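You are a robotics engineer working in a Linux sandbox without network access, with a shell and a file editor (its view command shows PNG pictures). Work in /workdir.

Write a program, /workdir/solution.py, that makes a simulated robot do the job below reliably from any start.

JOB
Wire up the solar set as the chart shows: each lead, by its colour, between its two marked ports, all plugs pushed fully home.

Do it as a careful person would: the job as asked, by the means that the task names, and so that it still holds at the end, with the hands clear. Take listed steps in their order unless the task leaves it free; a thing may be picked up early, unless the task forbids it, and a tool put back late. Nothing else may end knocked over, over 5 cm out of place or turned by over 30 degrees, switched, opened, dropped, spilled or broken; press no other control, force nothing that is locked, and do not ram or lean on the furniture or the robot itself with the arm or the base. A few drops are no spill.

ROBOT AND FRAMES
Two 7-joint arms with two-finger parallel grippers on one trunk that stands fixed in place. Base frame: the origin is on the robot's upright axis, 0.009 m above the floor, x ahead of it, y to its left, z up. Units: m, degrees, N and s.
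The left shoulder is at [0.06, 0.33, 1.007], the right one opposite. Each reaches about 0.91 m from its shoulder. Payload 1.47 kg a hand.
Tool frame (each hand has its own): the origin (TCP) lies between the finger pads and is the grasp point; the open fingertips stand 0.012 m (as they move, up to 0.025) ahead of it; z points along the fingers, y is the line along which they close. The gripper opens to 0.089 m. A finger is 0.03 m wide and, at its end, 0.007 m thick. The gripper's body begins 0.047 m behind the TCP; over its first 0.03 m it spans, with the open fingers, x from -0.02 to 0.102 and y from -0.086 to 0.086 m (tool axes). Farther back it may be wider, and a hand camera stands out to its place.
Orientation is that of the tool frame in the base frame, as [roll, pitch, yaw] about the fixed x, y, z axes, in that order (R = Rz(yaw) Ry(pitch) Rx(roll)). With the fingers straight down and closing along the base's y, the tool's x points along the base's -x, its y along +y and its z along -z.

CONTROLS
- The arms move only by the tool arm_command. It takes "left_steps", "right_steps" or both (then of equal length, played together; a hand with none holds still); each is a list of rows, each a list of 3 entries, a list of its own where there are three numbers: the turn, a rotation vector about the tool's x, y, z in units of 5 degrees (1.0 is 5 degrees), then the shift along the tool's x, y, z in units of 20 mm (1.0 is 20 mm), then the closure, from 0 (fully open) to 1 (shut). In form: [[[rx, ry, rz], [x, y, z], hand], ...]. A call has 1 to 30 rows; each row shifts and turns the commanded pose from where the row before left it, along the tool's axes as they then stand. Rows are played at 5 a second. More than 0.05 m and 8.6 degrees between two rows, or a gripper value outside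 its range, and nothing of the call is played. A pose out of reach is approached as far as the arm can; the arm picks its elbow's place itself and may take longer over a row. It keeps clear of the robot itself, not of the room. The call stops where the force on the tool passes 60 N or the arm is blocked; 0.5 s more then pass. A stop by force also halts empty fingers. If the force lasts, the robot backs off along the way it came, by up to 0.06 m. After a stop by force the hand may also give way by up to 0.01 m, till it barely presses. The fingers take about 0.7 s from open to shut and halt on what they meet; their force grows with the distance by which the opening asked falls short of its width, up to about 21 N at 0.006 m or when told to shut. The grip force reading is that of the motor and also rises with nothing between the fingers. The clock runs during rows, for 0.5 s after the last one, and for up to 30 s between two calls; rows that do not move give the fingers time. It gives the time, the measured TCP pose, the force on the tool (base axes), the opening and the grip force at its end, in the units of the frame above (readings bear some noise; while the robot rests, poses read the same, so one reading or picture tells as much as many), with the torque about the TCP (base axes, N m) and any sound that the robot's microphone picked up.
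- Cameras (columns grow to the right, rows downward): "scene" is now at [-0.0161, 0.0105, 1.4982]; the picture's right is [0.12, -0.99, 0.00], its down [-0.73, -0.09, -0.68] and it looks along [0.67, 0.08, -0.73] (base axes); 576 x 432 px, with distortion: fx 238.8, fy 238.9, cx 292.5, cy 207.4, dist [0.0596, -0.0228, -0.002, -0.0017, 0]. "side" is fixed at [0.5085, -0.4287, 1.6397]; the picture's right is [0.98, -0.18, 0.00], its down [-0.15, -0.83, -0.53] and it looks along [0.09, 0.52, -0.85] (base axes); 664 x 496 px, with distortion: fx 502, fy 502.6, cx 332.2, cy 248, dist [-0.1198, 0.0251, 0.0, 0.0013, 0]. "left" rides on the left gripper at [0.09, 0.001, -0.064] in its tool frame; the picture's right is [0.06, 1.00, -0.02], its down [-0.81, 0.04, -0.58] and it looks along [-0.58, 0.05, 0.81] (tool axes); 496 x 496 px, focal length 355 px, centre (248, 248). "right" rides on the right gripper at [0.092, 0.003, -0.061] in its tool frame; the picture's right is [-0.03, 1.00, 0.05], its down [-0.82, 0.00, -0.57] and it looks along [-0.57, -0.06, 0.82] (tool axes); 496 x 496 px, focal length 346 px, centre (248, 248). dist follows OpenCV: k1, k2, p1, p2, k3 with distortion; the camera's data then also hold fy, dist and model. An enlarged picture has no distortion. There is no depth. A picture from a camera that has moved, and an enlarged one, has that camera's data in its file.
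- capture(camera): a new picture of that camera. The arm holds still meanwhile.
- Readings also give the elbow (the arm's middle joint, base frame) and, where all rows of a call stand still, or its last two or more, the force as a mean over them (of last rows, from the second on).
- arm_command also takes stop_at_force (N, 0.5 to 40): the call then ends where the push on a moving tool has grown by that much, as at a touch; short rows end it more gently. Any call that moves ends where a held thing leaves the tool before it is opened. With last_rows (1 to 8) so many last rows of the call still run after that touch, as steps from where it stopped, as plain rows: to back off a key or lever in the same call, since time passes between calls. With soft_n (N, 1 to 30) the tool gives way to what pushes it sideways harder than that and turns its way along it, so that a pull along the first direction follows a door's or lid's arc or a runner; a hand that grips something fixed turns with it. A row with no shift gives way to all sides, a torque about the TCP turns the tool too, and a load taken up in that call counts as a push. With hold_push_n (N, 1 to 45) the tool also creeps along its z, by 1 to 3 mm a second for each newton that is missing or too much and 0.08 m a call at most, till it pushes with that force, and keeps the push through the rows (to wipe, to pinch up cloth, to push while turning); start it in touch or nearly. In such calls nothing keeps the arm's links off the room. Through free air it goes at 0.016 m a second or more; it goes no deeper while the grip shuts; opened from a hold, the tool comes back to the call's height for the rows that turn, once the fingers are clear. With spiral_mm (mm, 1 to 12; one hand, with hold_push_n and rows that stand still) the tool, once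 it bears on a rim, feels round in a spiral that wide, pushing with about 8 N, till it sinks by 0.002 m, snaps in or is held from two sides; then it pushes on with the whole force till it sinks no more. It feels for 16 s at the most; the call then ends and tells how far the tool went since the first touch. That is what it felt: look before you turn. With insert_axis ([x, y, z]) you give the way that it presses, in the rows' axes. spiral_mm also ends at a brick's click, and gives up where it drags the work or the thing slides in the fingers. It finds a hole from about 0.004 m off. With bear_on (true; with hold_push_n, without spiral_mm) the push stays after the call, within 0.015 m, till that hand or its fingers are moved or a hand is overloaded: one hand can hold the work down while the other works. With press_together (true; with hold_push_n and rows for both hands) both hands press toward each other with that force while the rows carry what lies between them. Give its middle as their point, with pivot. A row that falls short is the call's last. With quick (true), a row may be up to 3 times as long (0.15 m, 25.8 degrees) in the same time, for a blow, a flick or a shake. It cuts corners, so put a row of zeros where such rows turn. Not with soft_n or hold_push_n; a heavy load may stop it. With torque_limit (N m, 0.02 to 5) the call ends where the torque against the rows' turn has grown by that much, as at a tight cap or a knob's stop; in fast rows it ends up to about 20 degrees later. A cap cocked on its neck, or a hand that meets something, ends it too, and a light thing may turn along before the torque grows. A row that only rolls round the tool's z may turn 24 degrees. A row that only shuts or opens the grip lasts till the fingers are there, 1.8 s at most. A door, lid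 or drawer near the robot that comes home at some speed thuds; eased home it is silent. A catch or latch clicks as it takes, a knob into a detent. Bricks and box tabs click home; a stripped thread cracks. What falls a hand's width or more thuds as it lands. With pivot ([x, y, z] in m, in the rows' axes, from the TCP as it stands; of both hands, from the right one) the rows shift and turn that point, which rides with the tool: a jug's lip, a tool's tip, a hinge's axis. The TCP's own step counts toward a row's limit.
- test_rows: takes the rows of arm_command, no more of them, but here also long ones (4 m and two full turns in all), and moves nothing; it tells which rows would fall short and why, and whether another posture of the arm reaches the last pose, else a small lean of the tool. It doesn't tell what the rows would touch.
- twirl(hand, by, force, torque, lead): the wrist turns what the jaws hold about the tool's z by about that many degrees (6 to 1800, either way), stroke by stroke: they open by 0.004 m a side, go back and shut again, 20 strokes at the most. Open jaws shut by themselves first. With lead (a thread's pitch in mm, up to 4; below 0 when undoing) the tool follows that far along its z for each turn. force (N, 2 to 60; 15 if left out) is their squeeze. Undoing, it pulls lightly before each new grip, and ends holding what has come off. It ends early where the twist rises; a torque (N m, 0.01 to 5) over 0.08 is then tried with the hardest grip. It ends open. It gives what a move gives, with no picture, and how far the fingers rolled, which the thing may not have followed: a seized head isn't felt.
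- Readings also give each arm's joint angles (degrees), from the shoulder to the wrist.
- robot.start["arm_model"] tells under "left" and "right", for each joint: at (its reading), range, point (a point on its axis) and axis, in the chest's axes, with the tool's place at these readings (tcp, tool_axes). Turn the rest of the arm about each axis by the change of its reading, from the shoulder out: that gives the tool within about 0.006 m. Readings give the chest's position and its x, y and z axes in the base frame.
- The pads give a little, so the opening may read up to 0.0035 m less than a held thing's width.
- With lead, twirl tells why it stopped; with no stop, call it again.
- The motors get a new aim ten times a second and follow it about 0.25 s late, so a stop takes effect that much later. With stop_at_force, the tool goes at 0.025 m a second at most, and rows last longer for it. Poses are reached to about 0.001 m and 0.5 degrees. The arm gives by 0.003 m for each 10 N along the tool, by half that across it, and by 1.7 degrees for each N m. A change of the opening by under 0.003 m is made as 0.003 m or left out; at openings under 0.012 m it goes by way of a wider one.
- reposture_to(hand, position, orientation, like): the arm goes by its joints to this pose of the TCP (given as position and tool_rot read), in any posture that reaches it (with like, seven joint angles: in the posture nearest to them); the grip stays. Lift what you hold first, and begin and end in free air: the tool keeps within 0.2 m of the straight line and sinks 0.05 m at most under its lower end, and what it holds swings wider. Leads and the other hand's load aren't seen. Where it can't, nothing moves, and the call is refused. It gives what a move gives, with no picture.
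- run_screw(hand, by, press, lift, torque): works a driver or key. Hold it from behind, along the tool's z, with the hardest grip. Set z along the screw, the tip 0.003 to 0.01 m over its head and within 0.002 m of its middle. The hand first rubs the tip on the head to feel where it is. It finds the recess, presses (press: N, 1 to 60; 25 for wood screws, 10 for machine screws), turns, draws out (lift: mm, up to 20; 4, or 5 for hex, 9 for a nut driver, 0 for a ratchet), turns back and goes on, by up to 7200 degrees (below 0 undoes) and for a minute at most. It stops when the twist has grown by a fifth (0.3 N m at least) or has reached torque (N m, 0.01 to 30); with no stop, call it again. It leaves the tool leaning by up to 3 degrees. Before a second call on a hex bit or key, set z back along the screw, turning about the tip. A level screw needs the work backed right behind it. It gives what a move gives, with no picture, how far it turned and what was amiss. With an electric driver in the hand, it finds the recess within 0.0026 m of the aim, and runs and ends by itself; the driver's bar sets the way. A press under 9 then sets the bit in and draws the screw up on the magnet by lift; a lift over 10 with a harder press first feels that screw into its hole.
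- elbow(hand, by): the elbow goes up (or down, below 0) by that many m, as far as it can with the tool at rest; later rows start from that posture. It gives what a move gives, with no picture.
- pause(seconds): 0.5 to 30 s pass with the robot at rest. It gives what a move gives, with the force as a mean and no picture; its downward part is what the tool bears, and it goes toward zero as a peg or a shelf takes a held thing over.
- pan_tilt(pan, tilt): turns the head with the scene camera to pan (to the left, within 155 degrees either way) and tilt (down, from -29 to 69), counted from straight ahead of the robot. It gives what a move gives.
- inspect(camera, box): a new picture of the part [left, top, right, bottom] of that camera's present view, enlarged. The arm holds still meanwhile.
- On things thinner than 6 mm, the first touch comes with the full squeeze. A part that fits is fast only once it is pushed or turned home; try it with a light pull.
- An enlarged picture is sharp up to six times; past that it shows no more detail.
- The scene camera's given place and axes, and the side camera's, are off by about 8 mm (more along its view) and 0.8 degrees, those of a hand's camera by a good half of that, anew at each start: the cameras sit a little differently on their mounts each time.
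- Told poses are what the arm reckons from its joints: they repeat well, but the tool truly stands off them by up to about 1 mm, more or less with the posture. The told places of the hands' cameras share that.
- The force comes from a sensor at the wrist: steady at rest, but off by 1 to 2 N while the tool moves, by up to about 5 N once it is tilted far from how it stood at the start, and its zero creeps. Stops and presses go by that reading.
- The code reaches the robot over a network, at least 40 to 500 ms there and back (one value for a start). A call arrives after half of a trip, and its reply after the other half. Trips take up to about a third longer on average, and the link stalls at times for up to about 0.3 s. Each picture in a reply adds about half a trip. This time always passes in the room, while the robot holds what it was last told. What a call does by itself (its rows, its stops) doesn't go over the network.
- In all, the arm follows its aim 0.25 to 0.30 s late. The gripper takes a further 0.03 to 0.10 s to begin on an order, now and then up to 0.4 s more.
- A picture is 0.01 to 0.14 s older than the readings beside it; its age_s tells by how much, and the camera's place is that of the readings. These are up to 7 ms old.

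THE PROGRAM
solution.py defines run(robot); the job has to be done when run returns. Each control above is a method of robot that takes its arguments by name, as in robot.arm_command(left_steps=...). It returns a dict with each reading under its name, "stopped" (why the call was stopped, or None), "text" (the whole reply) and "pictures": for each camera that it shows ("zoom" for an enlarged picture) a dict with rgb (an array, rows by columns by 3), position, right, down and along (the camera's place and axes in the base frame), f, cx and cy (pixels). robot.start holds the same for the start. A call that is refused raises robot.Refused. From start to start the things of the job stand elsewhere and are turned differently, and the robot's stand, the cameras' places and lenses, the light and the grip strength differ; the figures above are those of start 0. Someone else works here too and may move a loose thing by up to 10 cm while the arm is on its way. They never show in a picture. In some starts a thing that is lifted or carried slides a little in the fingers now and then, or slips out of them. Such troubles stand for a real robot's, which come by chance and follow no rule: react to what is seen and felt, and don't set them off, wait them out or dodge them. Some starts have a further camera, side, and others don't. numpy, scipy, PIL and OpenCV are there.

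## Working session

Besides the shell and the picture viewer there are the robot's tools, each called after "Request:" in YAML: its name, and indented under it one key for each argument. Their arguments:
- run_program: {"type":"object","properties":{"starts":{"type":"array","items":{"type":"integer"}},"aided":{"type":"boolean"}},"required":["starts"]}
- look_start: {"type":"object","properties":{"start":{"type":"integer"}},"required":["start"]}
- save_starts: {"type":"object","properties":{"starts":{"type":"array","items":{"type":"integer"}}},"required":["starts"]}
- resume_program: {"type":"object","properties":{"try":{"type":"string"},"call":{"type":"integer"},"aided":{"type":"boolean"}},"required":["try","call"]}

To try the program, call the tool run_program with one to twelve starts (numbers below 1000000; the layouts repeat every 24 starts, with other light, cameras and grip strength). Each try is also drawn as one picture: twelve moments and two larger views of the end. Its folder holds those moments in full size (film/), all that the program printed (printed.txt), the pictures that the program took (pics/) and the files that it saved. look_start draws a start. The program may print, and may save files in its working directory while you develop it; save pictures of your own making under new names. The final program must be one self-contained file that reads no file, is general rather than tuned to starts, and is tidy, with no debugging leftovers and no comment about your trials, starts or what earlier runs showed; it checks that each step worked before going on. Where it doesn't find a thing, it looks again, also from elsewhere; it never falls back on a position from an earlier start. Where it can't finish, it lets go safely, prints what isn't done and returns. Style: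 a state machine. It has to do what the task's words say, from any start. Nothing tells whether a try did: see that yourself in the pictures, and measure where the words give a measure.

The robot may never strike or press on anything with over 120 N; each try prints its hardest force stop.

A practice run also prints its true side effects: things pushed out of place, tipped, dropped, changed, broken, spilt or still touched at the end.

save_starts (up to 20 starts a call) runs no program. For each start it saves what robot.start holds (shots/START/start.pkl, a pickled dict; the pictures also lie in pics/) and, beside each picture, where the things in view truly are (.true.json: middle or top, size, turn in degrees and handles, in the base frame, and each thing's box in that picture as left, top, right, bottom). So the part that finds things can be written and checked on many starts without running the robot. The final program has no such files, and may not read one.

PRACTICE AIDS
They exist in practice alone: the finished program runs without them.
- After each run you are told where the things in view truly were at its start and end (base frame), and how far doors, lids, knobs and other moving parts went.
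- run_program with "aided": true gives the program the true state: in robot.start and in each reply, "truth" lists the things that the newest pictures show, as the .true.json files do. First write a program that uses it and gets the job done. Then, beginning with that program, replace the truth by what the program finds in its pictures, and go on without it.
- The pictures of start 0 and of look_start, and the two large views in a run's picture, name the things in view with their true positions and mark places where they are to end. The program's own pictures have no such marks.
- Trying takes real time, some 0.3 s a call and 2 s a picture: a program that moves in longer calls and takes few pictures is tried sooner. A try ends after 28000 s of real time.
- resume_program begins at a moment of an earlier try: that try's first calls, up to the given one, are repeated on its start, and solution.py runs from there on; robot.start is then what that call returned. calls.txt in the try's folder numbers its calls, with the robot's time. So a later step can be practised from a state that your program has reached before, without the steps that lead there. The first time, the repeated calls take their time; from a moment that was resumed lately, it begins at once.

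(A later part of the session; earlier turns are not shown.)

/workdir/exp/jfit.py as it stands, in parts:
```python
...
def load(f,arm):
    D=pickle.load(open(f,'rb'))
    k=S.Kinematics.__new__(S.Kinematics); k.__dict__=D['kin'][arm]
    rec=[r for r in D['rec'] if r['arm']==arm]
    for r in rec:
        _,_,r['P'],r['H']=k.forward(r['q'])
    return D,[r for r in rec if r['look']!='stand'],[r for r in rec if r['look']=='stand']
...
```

```bash
cd /workdir; ls runs/053_start124 runs/053_start124/film; ls runs/053_start124/pics | wc -l; ls runs/053_start124/pics | tail -5; head -c 1500 runs/053_start124/calls.txt; cat at.py; cat resume.sh; cat build.sh; cat src/dbg* 
```

```text
runs/053_start124:
calls.txt
film
film.png
pics
printed.txt
solution.py

runs/053_start124/film:
00_0s.png
01_149s.png
02_572s.png
03_838s.png
04_1171s.png
05_1366s.png
06_1810s.png
07_2022s.png
08_2164s.png
09_2269s.png
10_2412s.png
11_2560s.png
974
969_zoom.png
996_zoom.json
996_zoom.png
999_scene.json
999_scene.png
1 3.6 s reposture_to
2 7.1 s reposture_to
3 7.4 s capture
4 7.8 s inspect
5 8.0 s inspect
6 8.2 s inspect
7 8.4 s inspect
8 10.9 s capture
9 11.1 s inspect
10 15.2 s reposture_to
11 15.4 s test_rows
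12 17.0 s arm_command
13 18.1 s pause
14 18.2 s inspect
15 19.1 s test_rows
16 21.4 s arm_command
17 22.5 s pause
18 22.6 s inspect
19 23.4 s test_rows
20 25.3 s arm_command
21 26.5 s pause
22 26.6 s inspect
23 26.9 s test_rows
24 28.7 s arm_command
25 29.8 s pause
26 29.9 s inspect
27 30.2 s test_rows
28 31.8 s arm_command
29 32.9 s pause
30 33.1 s inspect
31 33.3 s test_rows
32 36.0 s arm_command
33 37.1 s pause
34 37.2 s inspect
35 37.5 s test_rows
36 39.1 s arm_command
37 40.3 s pause
38 40.4 s inspect
39 40.7 s test_rows
40 44.0 s arm_command
41 45.1 s pause
42 45.2 s inspect
43 45.5 s test_rows
44 47.0 s arm_command
45 48.1 s pause
46 48.2 s inspect
47 48.5 s test_rows
48 50.2 s arm_command
49 51.3 s pause
50 51.5 s inspect
51 51.7 s test_rows
52 53.1 s arm_command
53 54.3 s pause
54 54.4 s inspect
55 54.7 s test_rows
56 57.2 s arm_command
57 58.4 s pause
58 58.5 s inspect
59 58.8 s test_rows
60 60.2 s arm_command
61 61.4 s pause
62 61.5 s inspect
63 61.8 s test_rows
64 62.8 s arm_command
65 64.0 s pause
66 64.1 s inspect
67 64.3 s test_rows
68 66.0 s arm_command
69 67.2 s pause
70 67.3 s inspect
71 67.5 s test_rows
72 70.0 s arm_command
73 71.2 s pause
74 71.3 s inspect
75 74.6 s arm_command
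76 78.5 s reposture_to
77 81.0 s reposture_to
78 81.1 s test_rows
79 82.6 s arm_com# usage: python3 at.py RUN t0 t1 : the program's pictures between two times
import sys,glob
r,a,b=sys.argv[1],float(sys.argv[2]),float(sys.argv[3])
T=[float(l.split()[1]) for l in open(f'/workdir/runs/{r}/calls.txt') if l.split()[3] in('inspect','capture')]
P=sorted((f for f in glob.glob(f'/workdir/runs/{r}/pics/*.png') if '/000_' not in f),key=lambda f:int(f.split('/')[-1].split('_')[0]))
assert len(T)==len(P),(len(T),len(P))
print(' '.join(p for t,p in zip(T,P) if a<=t<=b))
# usage: sh resume.sh RUN TIME : builds a solution that goes on from the snapshot at that time, and tells the call
cd /workdir; sh build.sh
f=$(ls runs/$1/snap_*.pkl | awk -F'snap_' -v t=$2 '$2+0<=t' | tail -1)
cat >> solution.py <<X


def run(robot):
    w = DBG.restore(robot, '/workdir/$f')
    w.find_ports = w.survey
    $3
    w.run()
X
python3 - <<X
import solution
solution.DBG.restore(None,'$f'); t=solution.DBG.t
print('$f',t,[l.strip() for l in open('runs/$1/calls.txt') if abs(float(l.split()[1])-t)<0.35])
X
cd /workdir; cat src/10*.py src/dbg.py src/[2-7]*.py > solution.py; python3 -c "import solution" 2>&1 | tail -5

class DBG:
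    t = 0
    verbose = False
    n = 0
    cands = []

    @staticmethod
    def log(*a):
        with np.printoptions(precision=4, suppress=True, linewidth=200, legacy='1.25'):
            import builtins
            with open('log.txt', 'a') as f:
                builtins.print('[%.0f]' % DBG.t, *[round(float(x), 4) if isinstance(x, (float, np.floating)) else x for x in a], file=f)

    @staticmethod
    def reply(arm, reply):
        DBG.t = reply['t']
        arm.joints = reply[arm.name + '_joint angles']
        arm.elbow = reply[arm.name + '_elbow']
        extra = [l for l in reply['text'].splitlines() if not l.startswith(('t:', 'left_', 'right_', 'chest', 'head pan', 'left joints', 'right joints')) and 'as much as was asked' not in l]
        extra = [l for l in extra if 'first touch' not in l and 'sank and bears' not in l and l != 'heard: snap' and ' so far' not in l]
        if extra or DBG.verbose:
            DBG.log('MSG', arm.name, extra, arm.position, arm.force, arm.width)

    @staticmethod
    def begin(port, gap, p0=None):
        DBG.gap = gap
        DBG.p0 = p0
        with open('steps.txt', 'a') as f:
            f.write('\n[%.0f] %s %s:' % (DBG.t, port.device.split()[1][:3] + port.label[:3], port.kind[-1]))

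    @staticmethod
    def step(arm, d, f0, give):
        if DBG.p0 is None: DBG.p0 = arm.position
        o = (arm.position - DBG.p0) * 1000
        with open('steps.txt', 'a') as f:
            f.write(' %.1f/%.0fN(%.1f,%.1f|%.0f,%.0f)%s' % (DBG.gap(arm.position) * 1000, (f0 - arm.force) @ d, o @ np.cross(UP, d), o[2], (f0 - arm.force) @ np.cross(UP, d), (f0 - arm.force)[2], '*' * arm.heard_snap()))
        with open('give.txt', 'a') as f:
            f.write(' '.join('%.5f' % v for v in (arm.name == 'left', *d, *(f0 - arm.force), *give, *arm.position, *arm.angles)) + '\n')

    @staticmethod
    def wrist(gap, arm):
        if gap < 0.06: DBG.log('WRIST', gap, np.degrees(arm.angles).round())

    @staticmethod
    def save(name, img):
        DBG.n += 1
        img = np.clip(img, 0, 255).astype(np.uint8)
        cv2.imwrite('d%03d_%s.jpg' % (DBG.n, name), img[..., ::-1] if img.ndim == 3 else img)

    @staticmethod
    def dump(name, obj):
        import pickle
        pickle.dump(obj, open(name + '.pkl', 'wb'))


    @staticmethod
    def truth(w):
        if 'truth' not in w.bench.robot.start: return []
        t = w.bench.robot.capture(camera=w.errand.arm.name if w.errand else 'scene')['truth']
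        return t if isinstance(t, list) else t['things']

    @staticmethod
    def mark(tv, plugs):
        im = np.clip(tv.image / np.median(tv.image, (0, 1)) * 150, 0, 255).astype(np.uint8).copy()
        im[cv2.morphologyEx((np.max(list(tv.layers.values()), 0) > 0.6).astype(np.uint8), cv2.MORPH_GRADIENT, np.ones((2, 2))) > 0] = 255
        for p in plugs:
            cv2.arrowedLine(im, np.int32(tv.sheet.cell(p.point(-p.length / 2))), np.int32(tv.sheet.cell(p.point(p.length / 2))), (255, 0, 255), 1)
        return im

    @staticmethod
    def survey(w):
        DBG.save('survey', DBG.mark(w.view, sum(w.loose.values(), [])))
        DBG.log('pic', DBG.n)

    @staticmethod
    def snapshot(w):
        import pickle
        class P(pickle.Pickler):
            def persistent_id(self, o):
                if o is w.bench.robot: return 'robot'
                if isinstance(o, type) and o.__module__ == DBG.__module__: return 'cls ' + o.__name__
                if isinstance(o, np.ndarray) and o.size > 20000: return 'none'
        with open('snap_%04d.pkl' % DBG.t, 'wb') as f: P(f).dump((w, DBG.t))

    @staticmethod
    def restore(robot, path):
        import pickle
        class U(pickle.Unpickler):
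            def persistent_load(self, k):
                return robot if k == 'robot' else None if k == 'none' else globals()[k[4:]]
        w = Wiring.__new__(Wiring)
        old, DBG.t = U(open(path, 'rb')).load()
        return old

    @staticmethod
    def near(w, view, plugs):
        DBG.save('near', DBG.mark(view, plugs))

    @staticmethod
    def inhand(w, tag):
        e = w.errand; arm = e.arm
        sh = arm.position + arm.axes @ e.shoulder
        if tag == 'left': sh = e.port.as_seen_by[arm]
        T = [t for t in DBG.truth(w) if t['name'] == e.port.colour + ' plug']
        if T:
            t = min(T, key=lambda t: np.linalg.norm(t['centre'] - sh))
            h = heading_of(arm.axes[:, 2]); d = np.array(t['centre']) - sh
            DBG.log('TRUE', tag, np.array([d @ ahead(h), d @ leftward(h), d[2]]).round(4) * 1000, 'yaw %.0f' % wrap(t['yaw'] + 90 - h), 'tilt', t['tilt'], t['size'] if tag == 'shut' else '')

    @staticmethod
    def end(w):
        import time
        DBG.log('END', [p.attempts for p in w.bench.ports], [int(p.home) for p in w.bench.ports], time.process_time())
        DBG.dump('ports', dict(heading=w.bench.heading, ports=[(str(p), p.colour, p.point, p.filled) for p in w.bench.ports]))
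```

View /workdir/runs/053_start124/film.png

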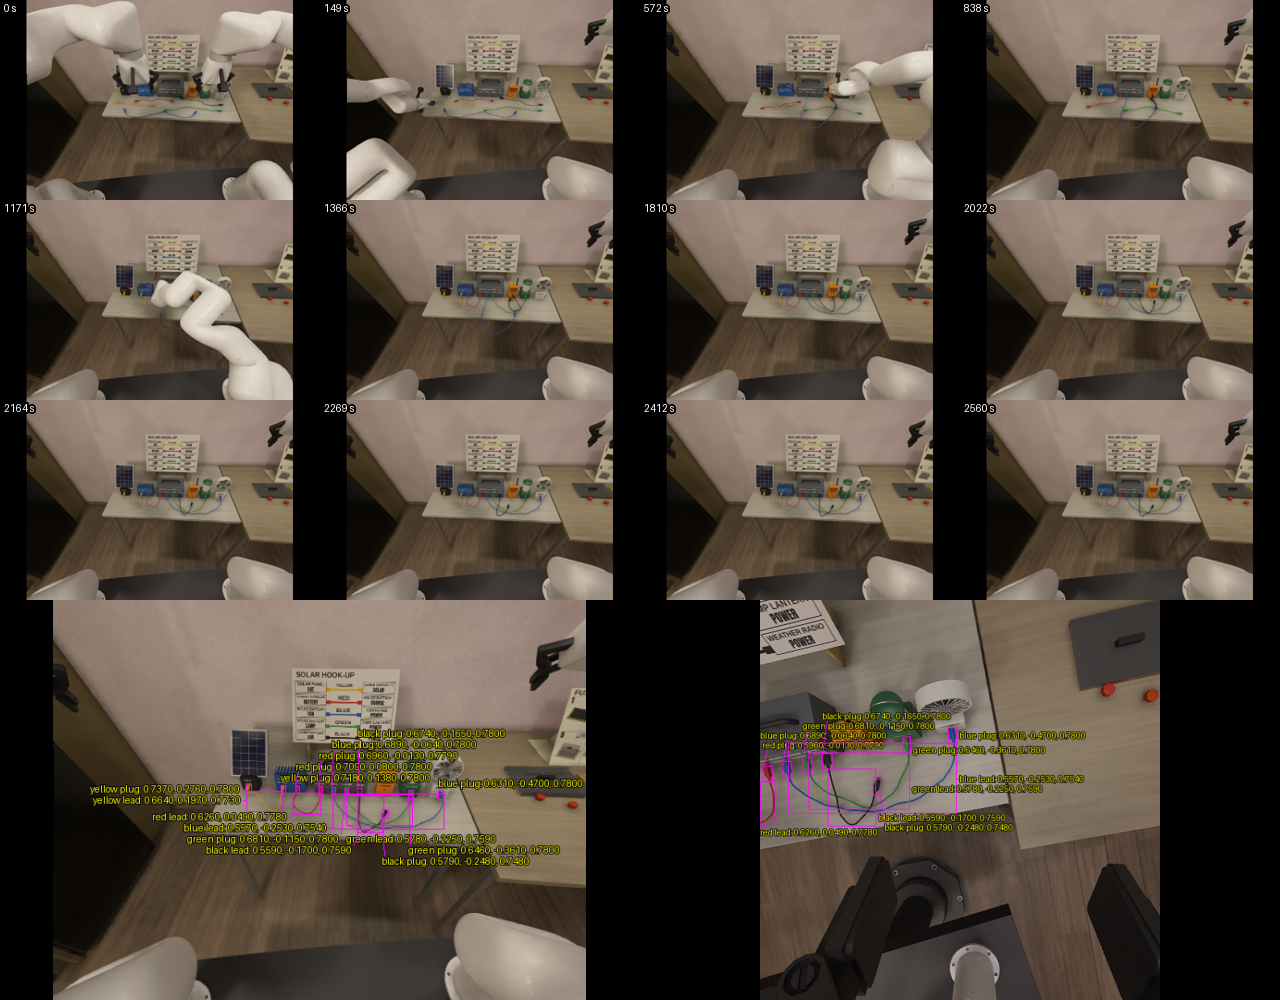

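View /workdir/runs/053_start128/film.png

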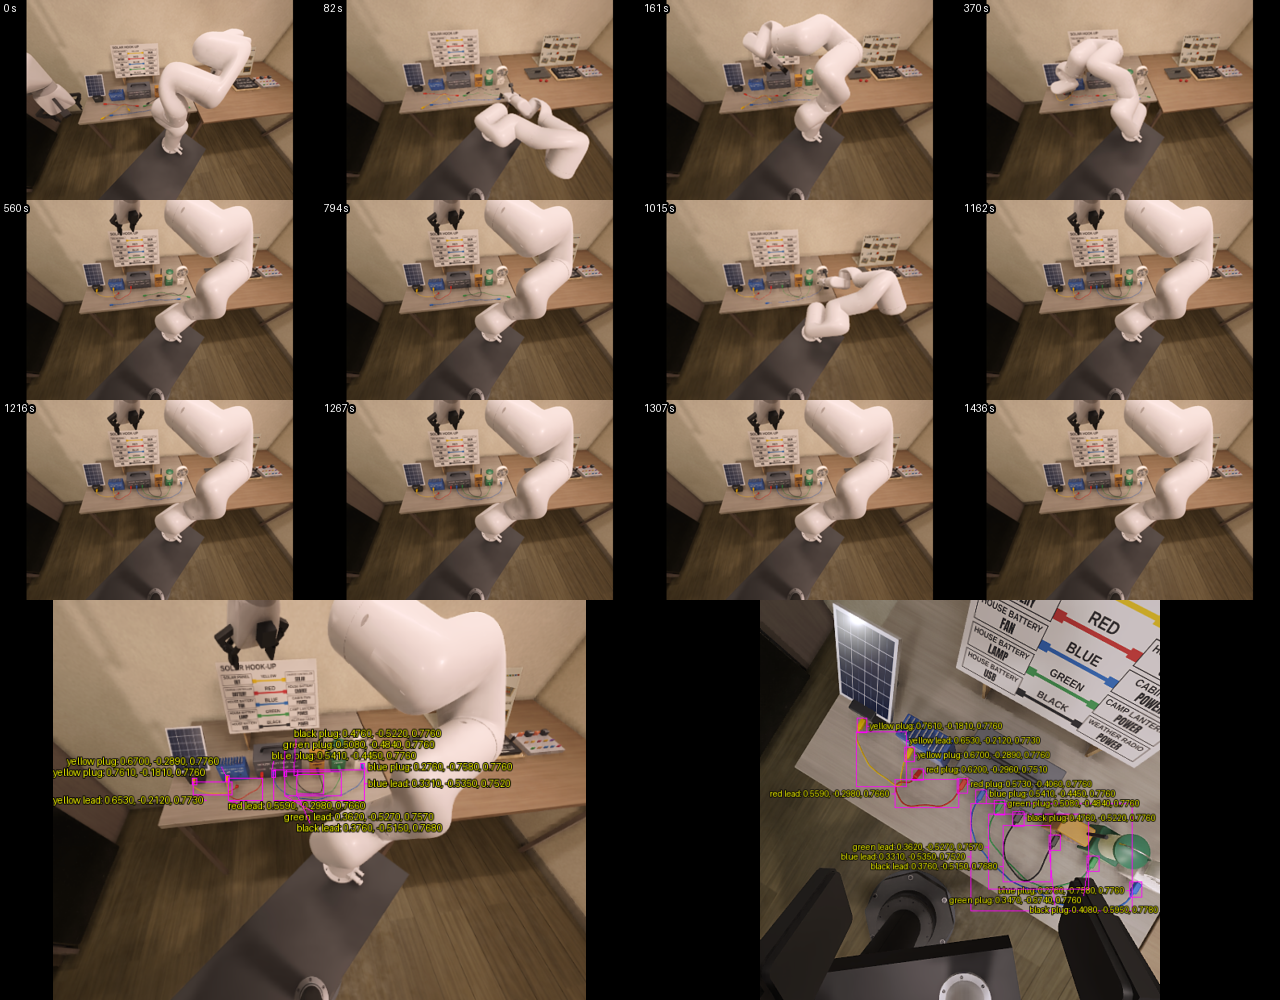

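```bash
cd /workdir && cat mont.py; cat > exp/tl.py <<'E'
# usage: python3 exp/tl.py RUN : times of pictures, with camera and what is looked at
import sys,glob,json,numpy as np
r=sys.argv[1]
T=[(float(l.split()[1]),int(l.split()[0])) for l in open(f'/workdir/runs/{r}/calls.txt') if l.split()[3] in('inspect','capture')]
P=sorted((f for f in glob.glob(f'/workdir/runs/{r}/pics/*.png') if '/000_' not in f),key=lambda f:int(f.split('/')[-1].split('_')[0]))
out=[]
for (t,c),p in zip(T,P):
    j=json.load(open(p[:-4]+'.json'))
    if 'scene' in p: out.append('\n[%.0f #%d]'%(t,c))
    elif j['position'][2]<1.35:
        a=np.array(j['along']); out.append('%s%.0f'%('v' if a[2]<-0.9 else '/',t))
print(' '.join(out))
E
python3 exp/tl.py 053_start128
```

```text
import sys,cv2,numpy as np,os
out,cols,size=sys.argv[1],int(sys.argv[2]),int(sys.argv[3])
ims=[]
for f in sys.argv[4:]:
    im=cv2.imread(f); s=size/im.shape[1]
    im=cv2.resize(im,(size,int(im.shape[0]*s)),interpolation=cv2.INTER_AREA if s<1 else cv2.INTER_CUBIC)
    cv2.putText(im,os.path.basename(f)[:-4],(4,14),0,0.45,(0,255,255),1)
    ims.append(im)
while len(ims)%cols: ims.append(np.zeros((1,size,3),np.uint8))
rows=[]
for i in range(0,len(ims),cols):
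    h=max(m.shape[0] for m in ims[i:i+cols])
    rows.append(np.hstack([np.pad(m,((0,h-m.shape[0]),(0,0),(0,0))) for m in ims[i:i+cols]]))
cv2.imwrite(out,np.vstack(rows))

[6 #3] 
[20 #19] 
[26 #25] /34 /39 v42 v46 /50 /54 /58 /61 v64 v68 v70 v76 v80 /83 v87 /91 v99 v103 
[112 #103] v122 
[152 #129] v165 
[200 #157] v209 
[241 #184] v250 v263 v275 v275 v307 
[313 #237] v322 v335 v344 v344 v377 
[383 #290] v392 
[422 #316] v431 v435 v440 v453 v461 v461 v493 
[499 #377] v508 v512 v516 v529 
[560 #416] v569 
[574 #429] v583 
[588 #441] v597 v600 v604 v608 v613 v637 v648 v648 v676 v705 v708 v711 
[723 #543] v732 v747 v757 v757 v787 
[794 #596] v802 v805 v812 v835 v844 v845 v873 
[881 #656] v890 /893 v904 v916 v927 v927 v956 
[963 #718] v973 v988 v1000 v1000 v1030 
[1037 #771] v1046 v1050 v1058 v1073 v1083 v1083 v1115 
[1121 #833] v1128 
[1134 #845] v1142 
[1148 #857] v1156 
[1162 #869] v1170 
[1176 #881] v1184 
[1190 #893] v1198 
[1204 #905] v1211 
[1216 #917] v1223 
[1229 #929] v1236 
[1241 #941] v1249 
[1255 #953] v1262 
[1267 #965] v1274 
[1279 #977] v1288 
[1293 #989] v1301 
[1307 #1001] v1315 
[1321 #1013] v1329 v1333 v1336 v1340 v1344 v1348 v1352 v1356 v1360 v1363 v1367 v1371 v1374 v1378 v1382 v1385 v1389 v1392 v1396 v1400 v1403 v1407 v1411 v1415 v1418 v1422 v1426 
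[1435 #1129]
```

```bash
cd /workdir && python3 mont.py /tmp/m.png 4 330 $(python3 at.py 053_start128 380 400) $(python3 at.py 053_start128 520 590) $(python3 at.py 053_start128 1125 1131) $(python3 at.py 053_start128 1140 1145) $(python3 at.py 053_start128 1208 1213) $(python3 at.py 053_start128 1312 1318)
```

```text
(no output)
```

View /tmp/m.png

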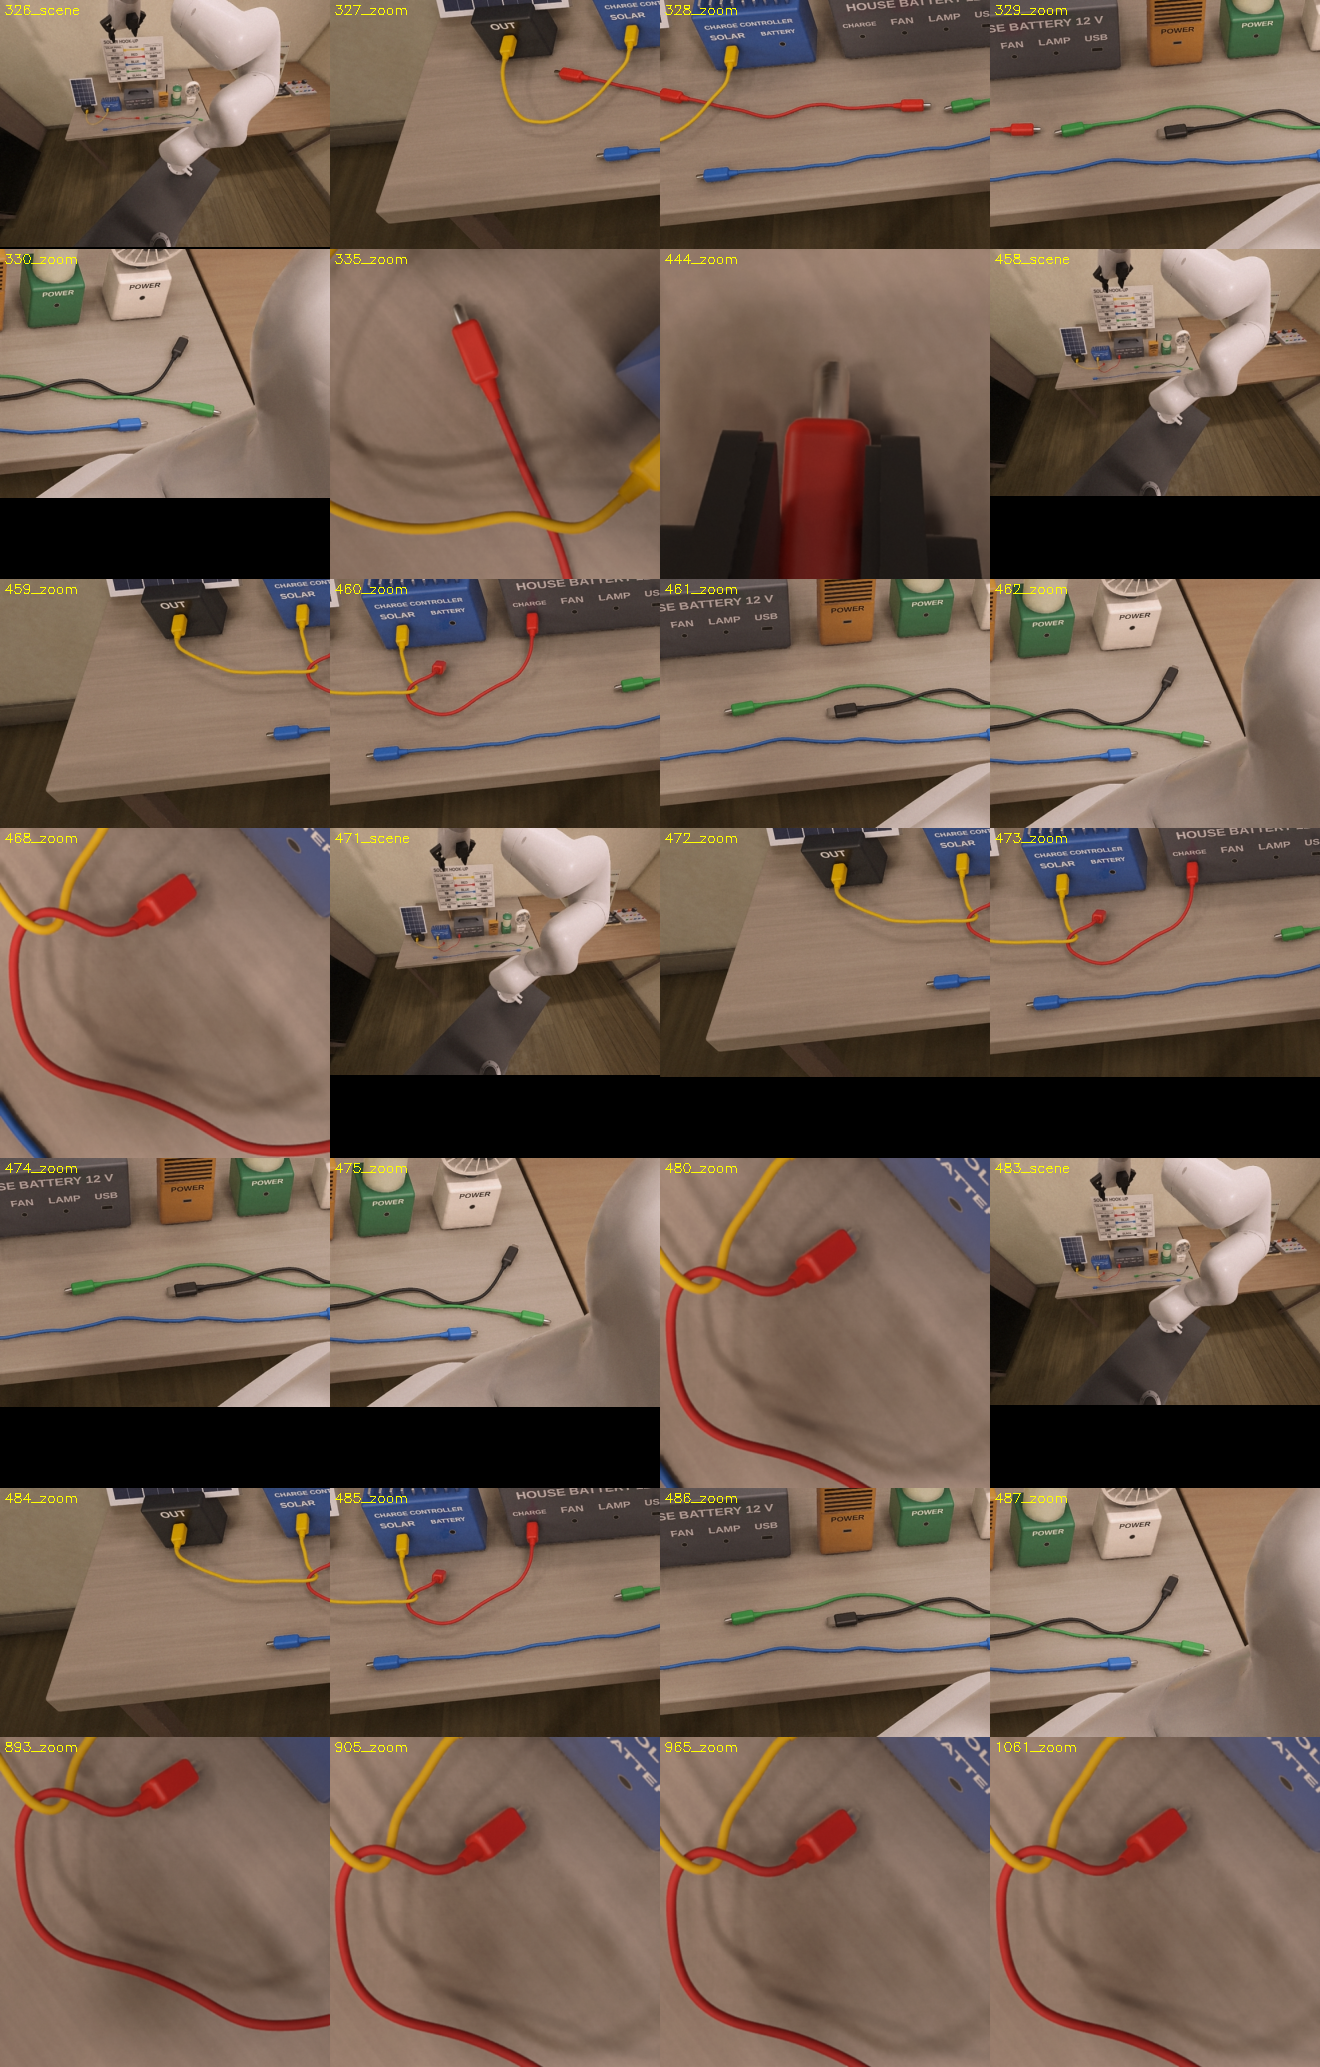

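```bash
cd /workdir && python3 exp/tl.py 053_start124 | tr '\n' ' ' | fold -w 4000; echo; echo; python3 exp/tl.py 053_start127 | tr '\n' ' '
cat > exp/surv.py <<'E'
# usage: python3 exp/surv.py RUN which(0-3, or several) t0 t1 [every] : the head's enlarged views of each survey
import sys,glob
r,which,a,b=sys.argv[1],sys.argv[2],float(sys.argv[3]),float(sys.argv[4])
T=[float(l.split()[1]) for l in open(f'/workdir/runs/{r}/calls.txt') if l.split()[3] in('inspect','capture')]
P=sorted((f for f in glob.glob(f'/workdir/runs/{r}/pics/*.png') if '/000_' not in f),key=lambda f:int(f.split('/')[-1].split('_')[0]))
import cv2,numpy as np
cols=int(sys.argv[5]); w=int(sys.argv[6])
ims=[]
for i,(t,p) in enumerate(zip(T,P)):
    if 'scene' in p and a<=t<=b:
        for k in which:
            im=cv2.imread(P[i+1+int(k)]); im=cv2.resize(im,(w,w*3//4),interpolation=cv2.INTER_AREA)
            cv2.putText(im,'%.0f'%t,(4,14),0,0.5,(0,255,255),1); ims.append(im)
while len(ims)%cols: ims.append(ims[0]*0)
cv2.imwrite('/tmp/m.png',np.vstack([np.hstack(ims[i:i+cols]) for i in range(0,len(ims),cols)]))
E
python3 exp/surv.py 053_start124 2 100 2600 7 260
```

```text
 [7 #3]  [11 #8] v18 v23 v27 v30 /33 /37 /40 /45 v48 v52 v54 v58 v62 v64 v67 /71 v84 v88 v91 v95 /98 /102 /106 /109 v112 v115 v119 v123 v134 v137 v141 /144 v151 v154  [161 #155] v173  [201 #181] v212  [218 #193] v229 v232 v237 v251 v269 v270 v301  [307 #257] v318  [351 #283] v358  [392 #309] v401 v416 v424 v424 v439 v452 v482  [489 #387] v498 v501 v506 v510 v513 v530 v543 v543 v574  [580 #459] v587  [593 #471] v601  [630 #497] v640 v651 v659 v660 v689  [697 #549] v703 v707  [711 #565] v717 v721  [726 #581] v733 v737  [741 #597] v748 v752 v757 v772 v780 v781 v810  [816 #659] v824 v826 v832  [838 #679] v846 v850  [854 #695] v861 v865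  [869 #711] v877  [907 #738] v916  [948 #766] v957  [988 #794] v997  [1003 #807] v1012  [1044 #833] v1053 v1065 v1075 v1076 v1106  [1112 #886] v1121 v1124 v1130 v1151 v1163 v1163 v1194  [1200 #951] v1208 v1210 v1215 v1227 v1236 v1237 v1266  [1272 #1010] v1279  [1284 #1022] v1291  [1323 #1049] v1333  [1366 #1076] v1375  [1408 #1102] v1417 v1429 v1434 v1438 v1443  [1464 #1149] v1471 v1484 v1492 v1493 v1522 v1553 v1556 v1559  [1566 #1233] v1573 v1587 v1605 v1606 v1618 v1677  [1685 #1320] v1692 v1696 v1699 v1703 v1706 v1710 v1713 v1716 v1719 v1722 v1725 v1728 v1731 v1734 v1737 v1752 v1754 v1757 v1760 v1763 v1766 v1769 v1772 v1775 v1795 v1798 v1803  [1810 #1453] v1818  [1847 #1479] v1856 v1856 v1860  [1888 #1511] v1896  [1922 #1536] v1931 v1934 v1938  [1952 #1563] v1961  [1987 #1589] v1996  [2022 #1614] v2031  [2059 #1641] v2068  [2092 #1666] v2101  [2130 #1694] v2138  [2164 #1720] v2172  [2199 #1745] v2207  [2236 #1772] v2244  [2270 #1797] v2278  [2305 #1822] v2313  [2339 #1847] v2348  [2374 #1872] v2383  [2412 #1900] v2421  [2446 #1925] v2454 v2457 v2460 v2464 v2468 v2471 v2475 v2479 v2482 v2486 v2490 v2493 v2496 v2499 v2502 v2517 v2520 v2522 v2525 v2528 v2531 v2534 v2537 v2541 v2545 v2548 v2552  [2559 #2046] 

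 [8 #3]  [11 #8] /19 /23 v27 v31 /34 /38 /41 /47 v51 v54 v57 v62 v65 /68 v72 /77 v90 v94 v97 v100 /104 /108 /111 /114 v117 v121 v124 v130 v133 v136 v139 /143  [153 #144] v162  [193 #170] v203 v206 v212 v227 v235 v245 v245 v273  [281 #236] v289 v301 v309 v309 v334  [341 #283] v350 v354 v359 v373 v388 v388 v414  [419 #339] v427 v431 v434 v448  [467 #375] v475  [504 #401] v514 v528 v536 v537 v560  [566 #448] v574 v577 v581 v594 v601 v601 v629  [634 #505] v644 v647 v652 v664 v673 v673 v697  [702 #559] v711 v724 v735 v736 v761  [769 #606] v777 v780 v786 v799 v806 v814 v814 v842  [848 #670] v856 v859 v865 v878 v886 v886 v913  [919 #726] v927 v930 v934 v949  [978 #767] v987 v999 v1004 v1009 v1016 v1016 v1037 v1057 v1112 v1123 v1127 v1130 v1162 v1165 v1169 v1190 v1193 v1196 v1216 v1220 v1223  [1252 #999] v1260 v1264 v1268 v1283 v1289 v1290 v1307 v1322 v1374 v1384 v1388 v1391 v1425 v1429 v1432 v1459 v1463 v1467 v1508 v1512 v1515  [1546 #1239] v1554 v1567 v1573 v1574 v1620 v1632 v1636 v1639 v1668 v1672 v1675 v1696 v1699 v1702 v1723 v1726 v1730  [1760 #1419] v1769 v1783 v1789 v1789 v1852 v1865 v1869 v1872 v1908 v1911 v1914 v1935 v1939 v1942 v1965 v1968 v1972  [2004 #1613] v2013  [2042 #1640] v2050 v2063 v2069 v2070 v2123 v2135 v2138 v2141 v2174 v2177 v2180 v2200 v2203 v2207 v2225 v2228 v2231  [2260 #1824] v2270 v2282 v2289 v2289 v2310 v2331 v2387 v2398 v2401 v2405 v2440 v2444 v2447 v2467 v2470 v2474 v2495 v2499 v2503  [2535 #2049] v2543 v2555 v2562 v2562 v2582 v2600 v2646 v2657 v2660 v2663 v2694 v2697 v2700 v2737 v2740 v2743 v2781 v2784 v2787  [2818 #2288] v2828 v2841 v2848 v2848 v2867 v2885 v2948 v2959 v2963 v2966 v3003 v3007 v3010 v3045  [3050 #2479] v3059 v3063 v3067 v3070 v3074 v3077 v3080 v3083 v3086 v3089 v3093 v3096 v3099 v3102 v3105 v3119 v3122 v3125 v3128 v3132 v3136 v3140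 v3143 v3147 v3151 v3154 v3157  [3166 #2599] 
```

View /tmp/m.png

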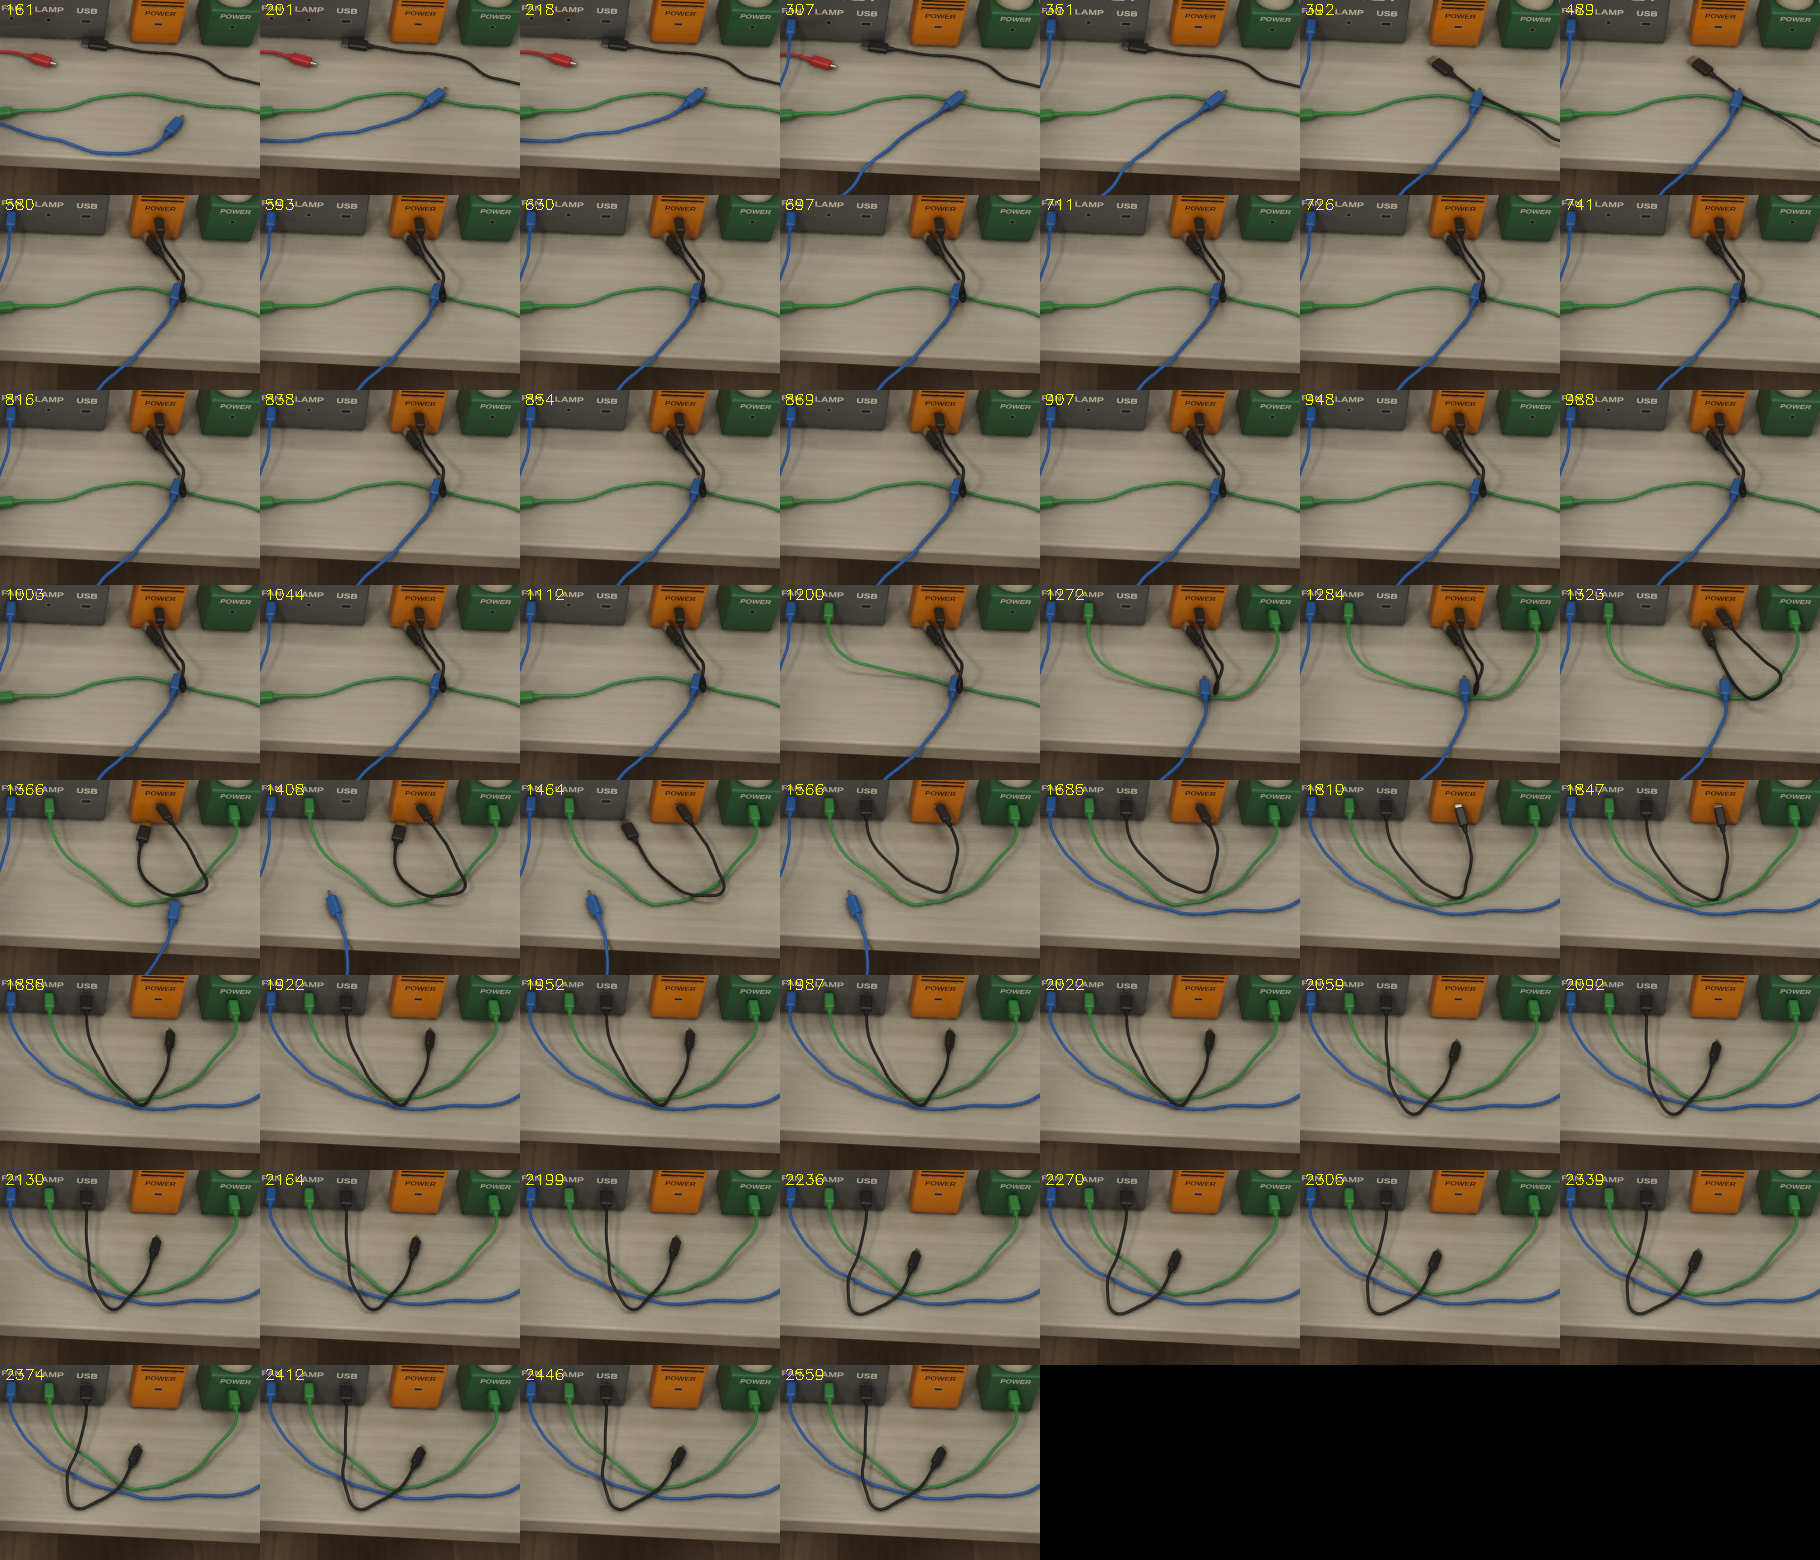

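```bash
cd /workdir && python3 mont.py /tmp/m.png 6 260 $(python3 at.py 053_start124 1730 2430 | tr ' ' '\n' | while read f; do python3 - "$f" <<'E'
import sys,json
j=json.load(open(sys.argv[1][:-4]+'.json'))
if j['position'][2]<1.35: print(sys.argv[1])
E
done); awk '$1>=1563 && $1<=1641' runs/053_start124/calls.txt | awk '{printf "%s:%s ", $2, substr($4,1,4)}'
```

```text
1952.4:capt 1952.7:insp 1952.9:insp 1953.1:insp 1953.3:insp 1955.3:arm_ 1957.6:repo 1957.8:test 1959.5:arm_ 1960.6:paus 1960.7:insp 1962.2:arm_ 1962.4:test 1963.4:arm_ 1965.5:arm_ 1966.3:arm_ 1970.1:arm_ 1971.0:arm_ 1972.2:arm_ 1973.1:arm_ 1974.2:arm_ 1976.0:arm_ 1977.2:arm_ 1981.3:arm_ 1983.8:arm_ 1986.7:repo 1986.9:capt 1987.1:insp 1987.3:insp 1987.5:insp 1987.7:insp 1989.7:arm_ 1992.1:repo 1992.3:test 1994.3:arm_ 1995.4:paus 1995.5:insp 1997.0:arm_ 1997.2:test 1998.8:arm_ 2001.6:arm_ 2005.8:arm_ 2006.7:arm_ 2007.8:arm_ 2008.7:arm_ 2009.7:arm_ 2011.5:arm_ 2012.8:arm_ 2016.8:arm_ 2019.3:arm_ 2021.8:repo 2021.9:capt 2022.1:insp 2022.3:insp 2022.5:insp 2022.7:insp 2025.2:arm_ 2027.7:repo 2027.9:test 2029.3:arm_ 2030.5:paus 2030.6:insp 2032.4:arm_ 2032.6:test 2033.8:arm_ 2035.8:arm_ 2039.6:arm_ 2040.4:arm_ 2041.5:arm_ 2042.4:arm_ 2044.9:arm_ 2046.1:arm_ 2047.2:arm_ 2049.2:arm_ 2050.4:arm_ 2054.3:arm_ 2056.8:arm_ 2059.1:repo 2059.2:capt 
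```

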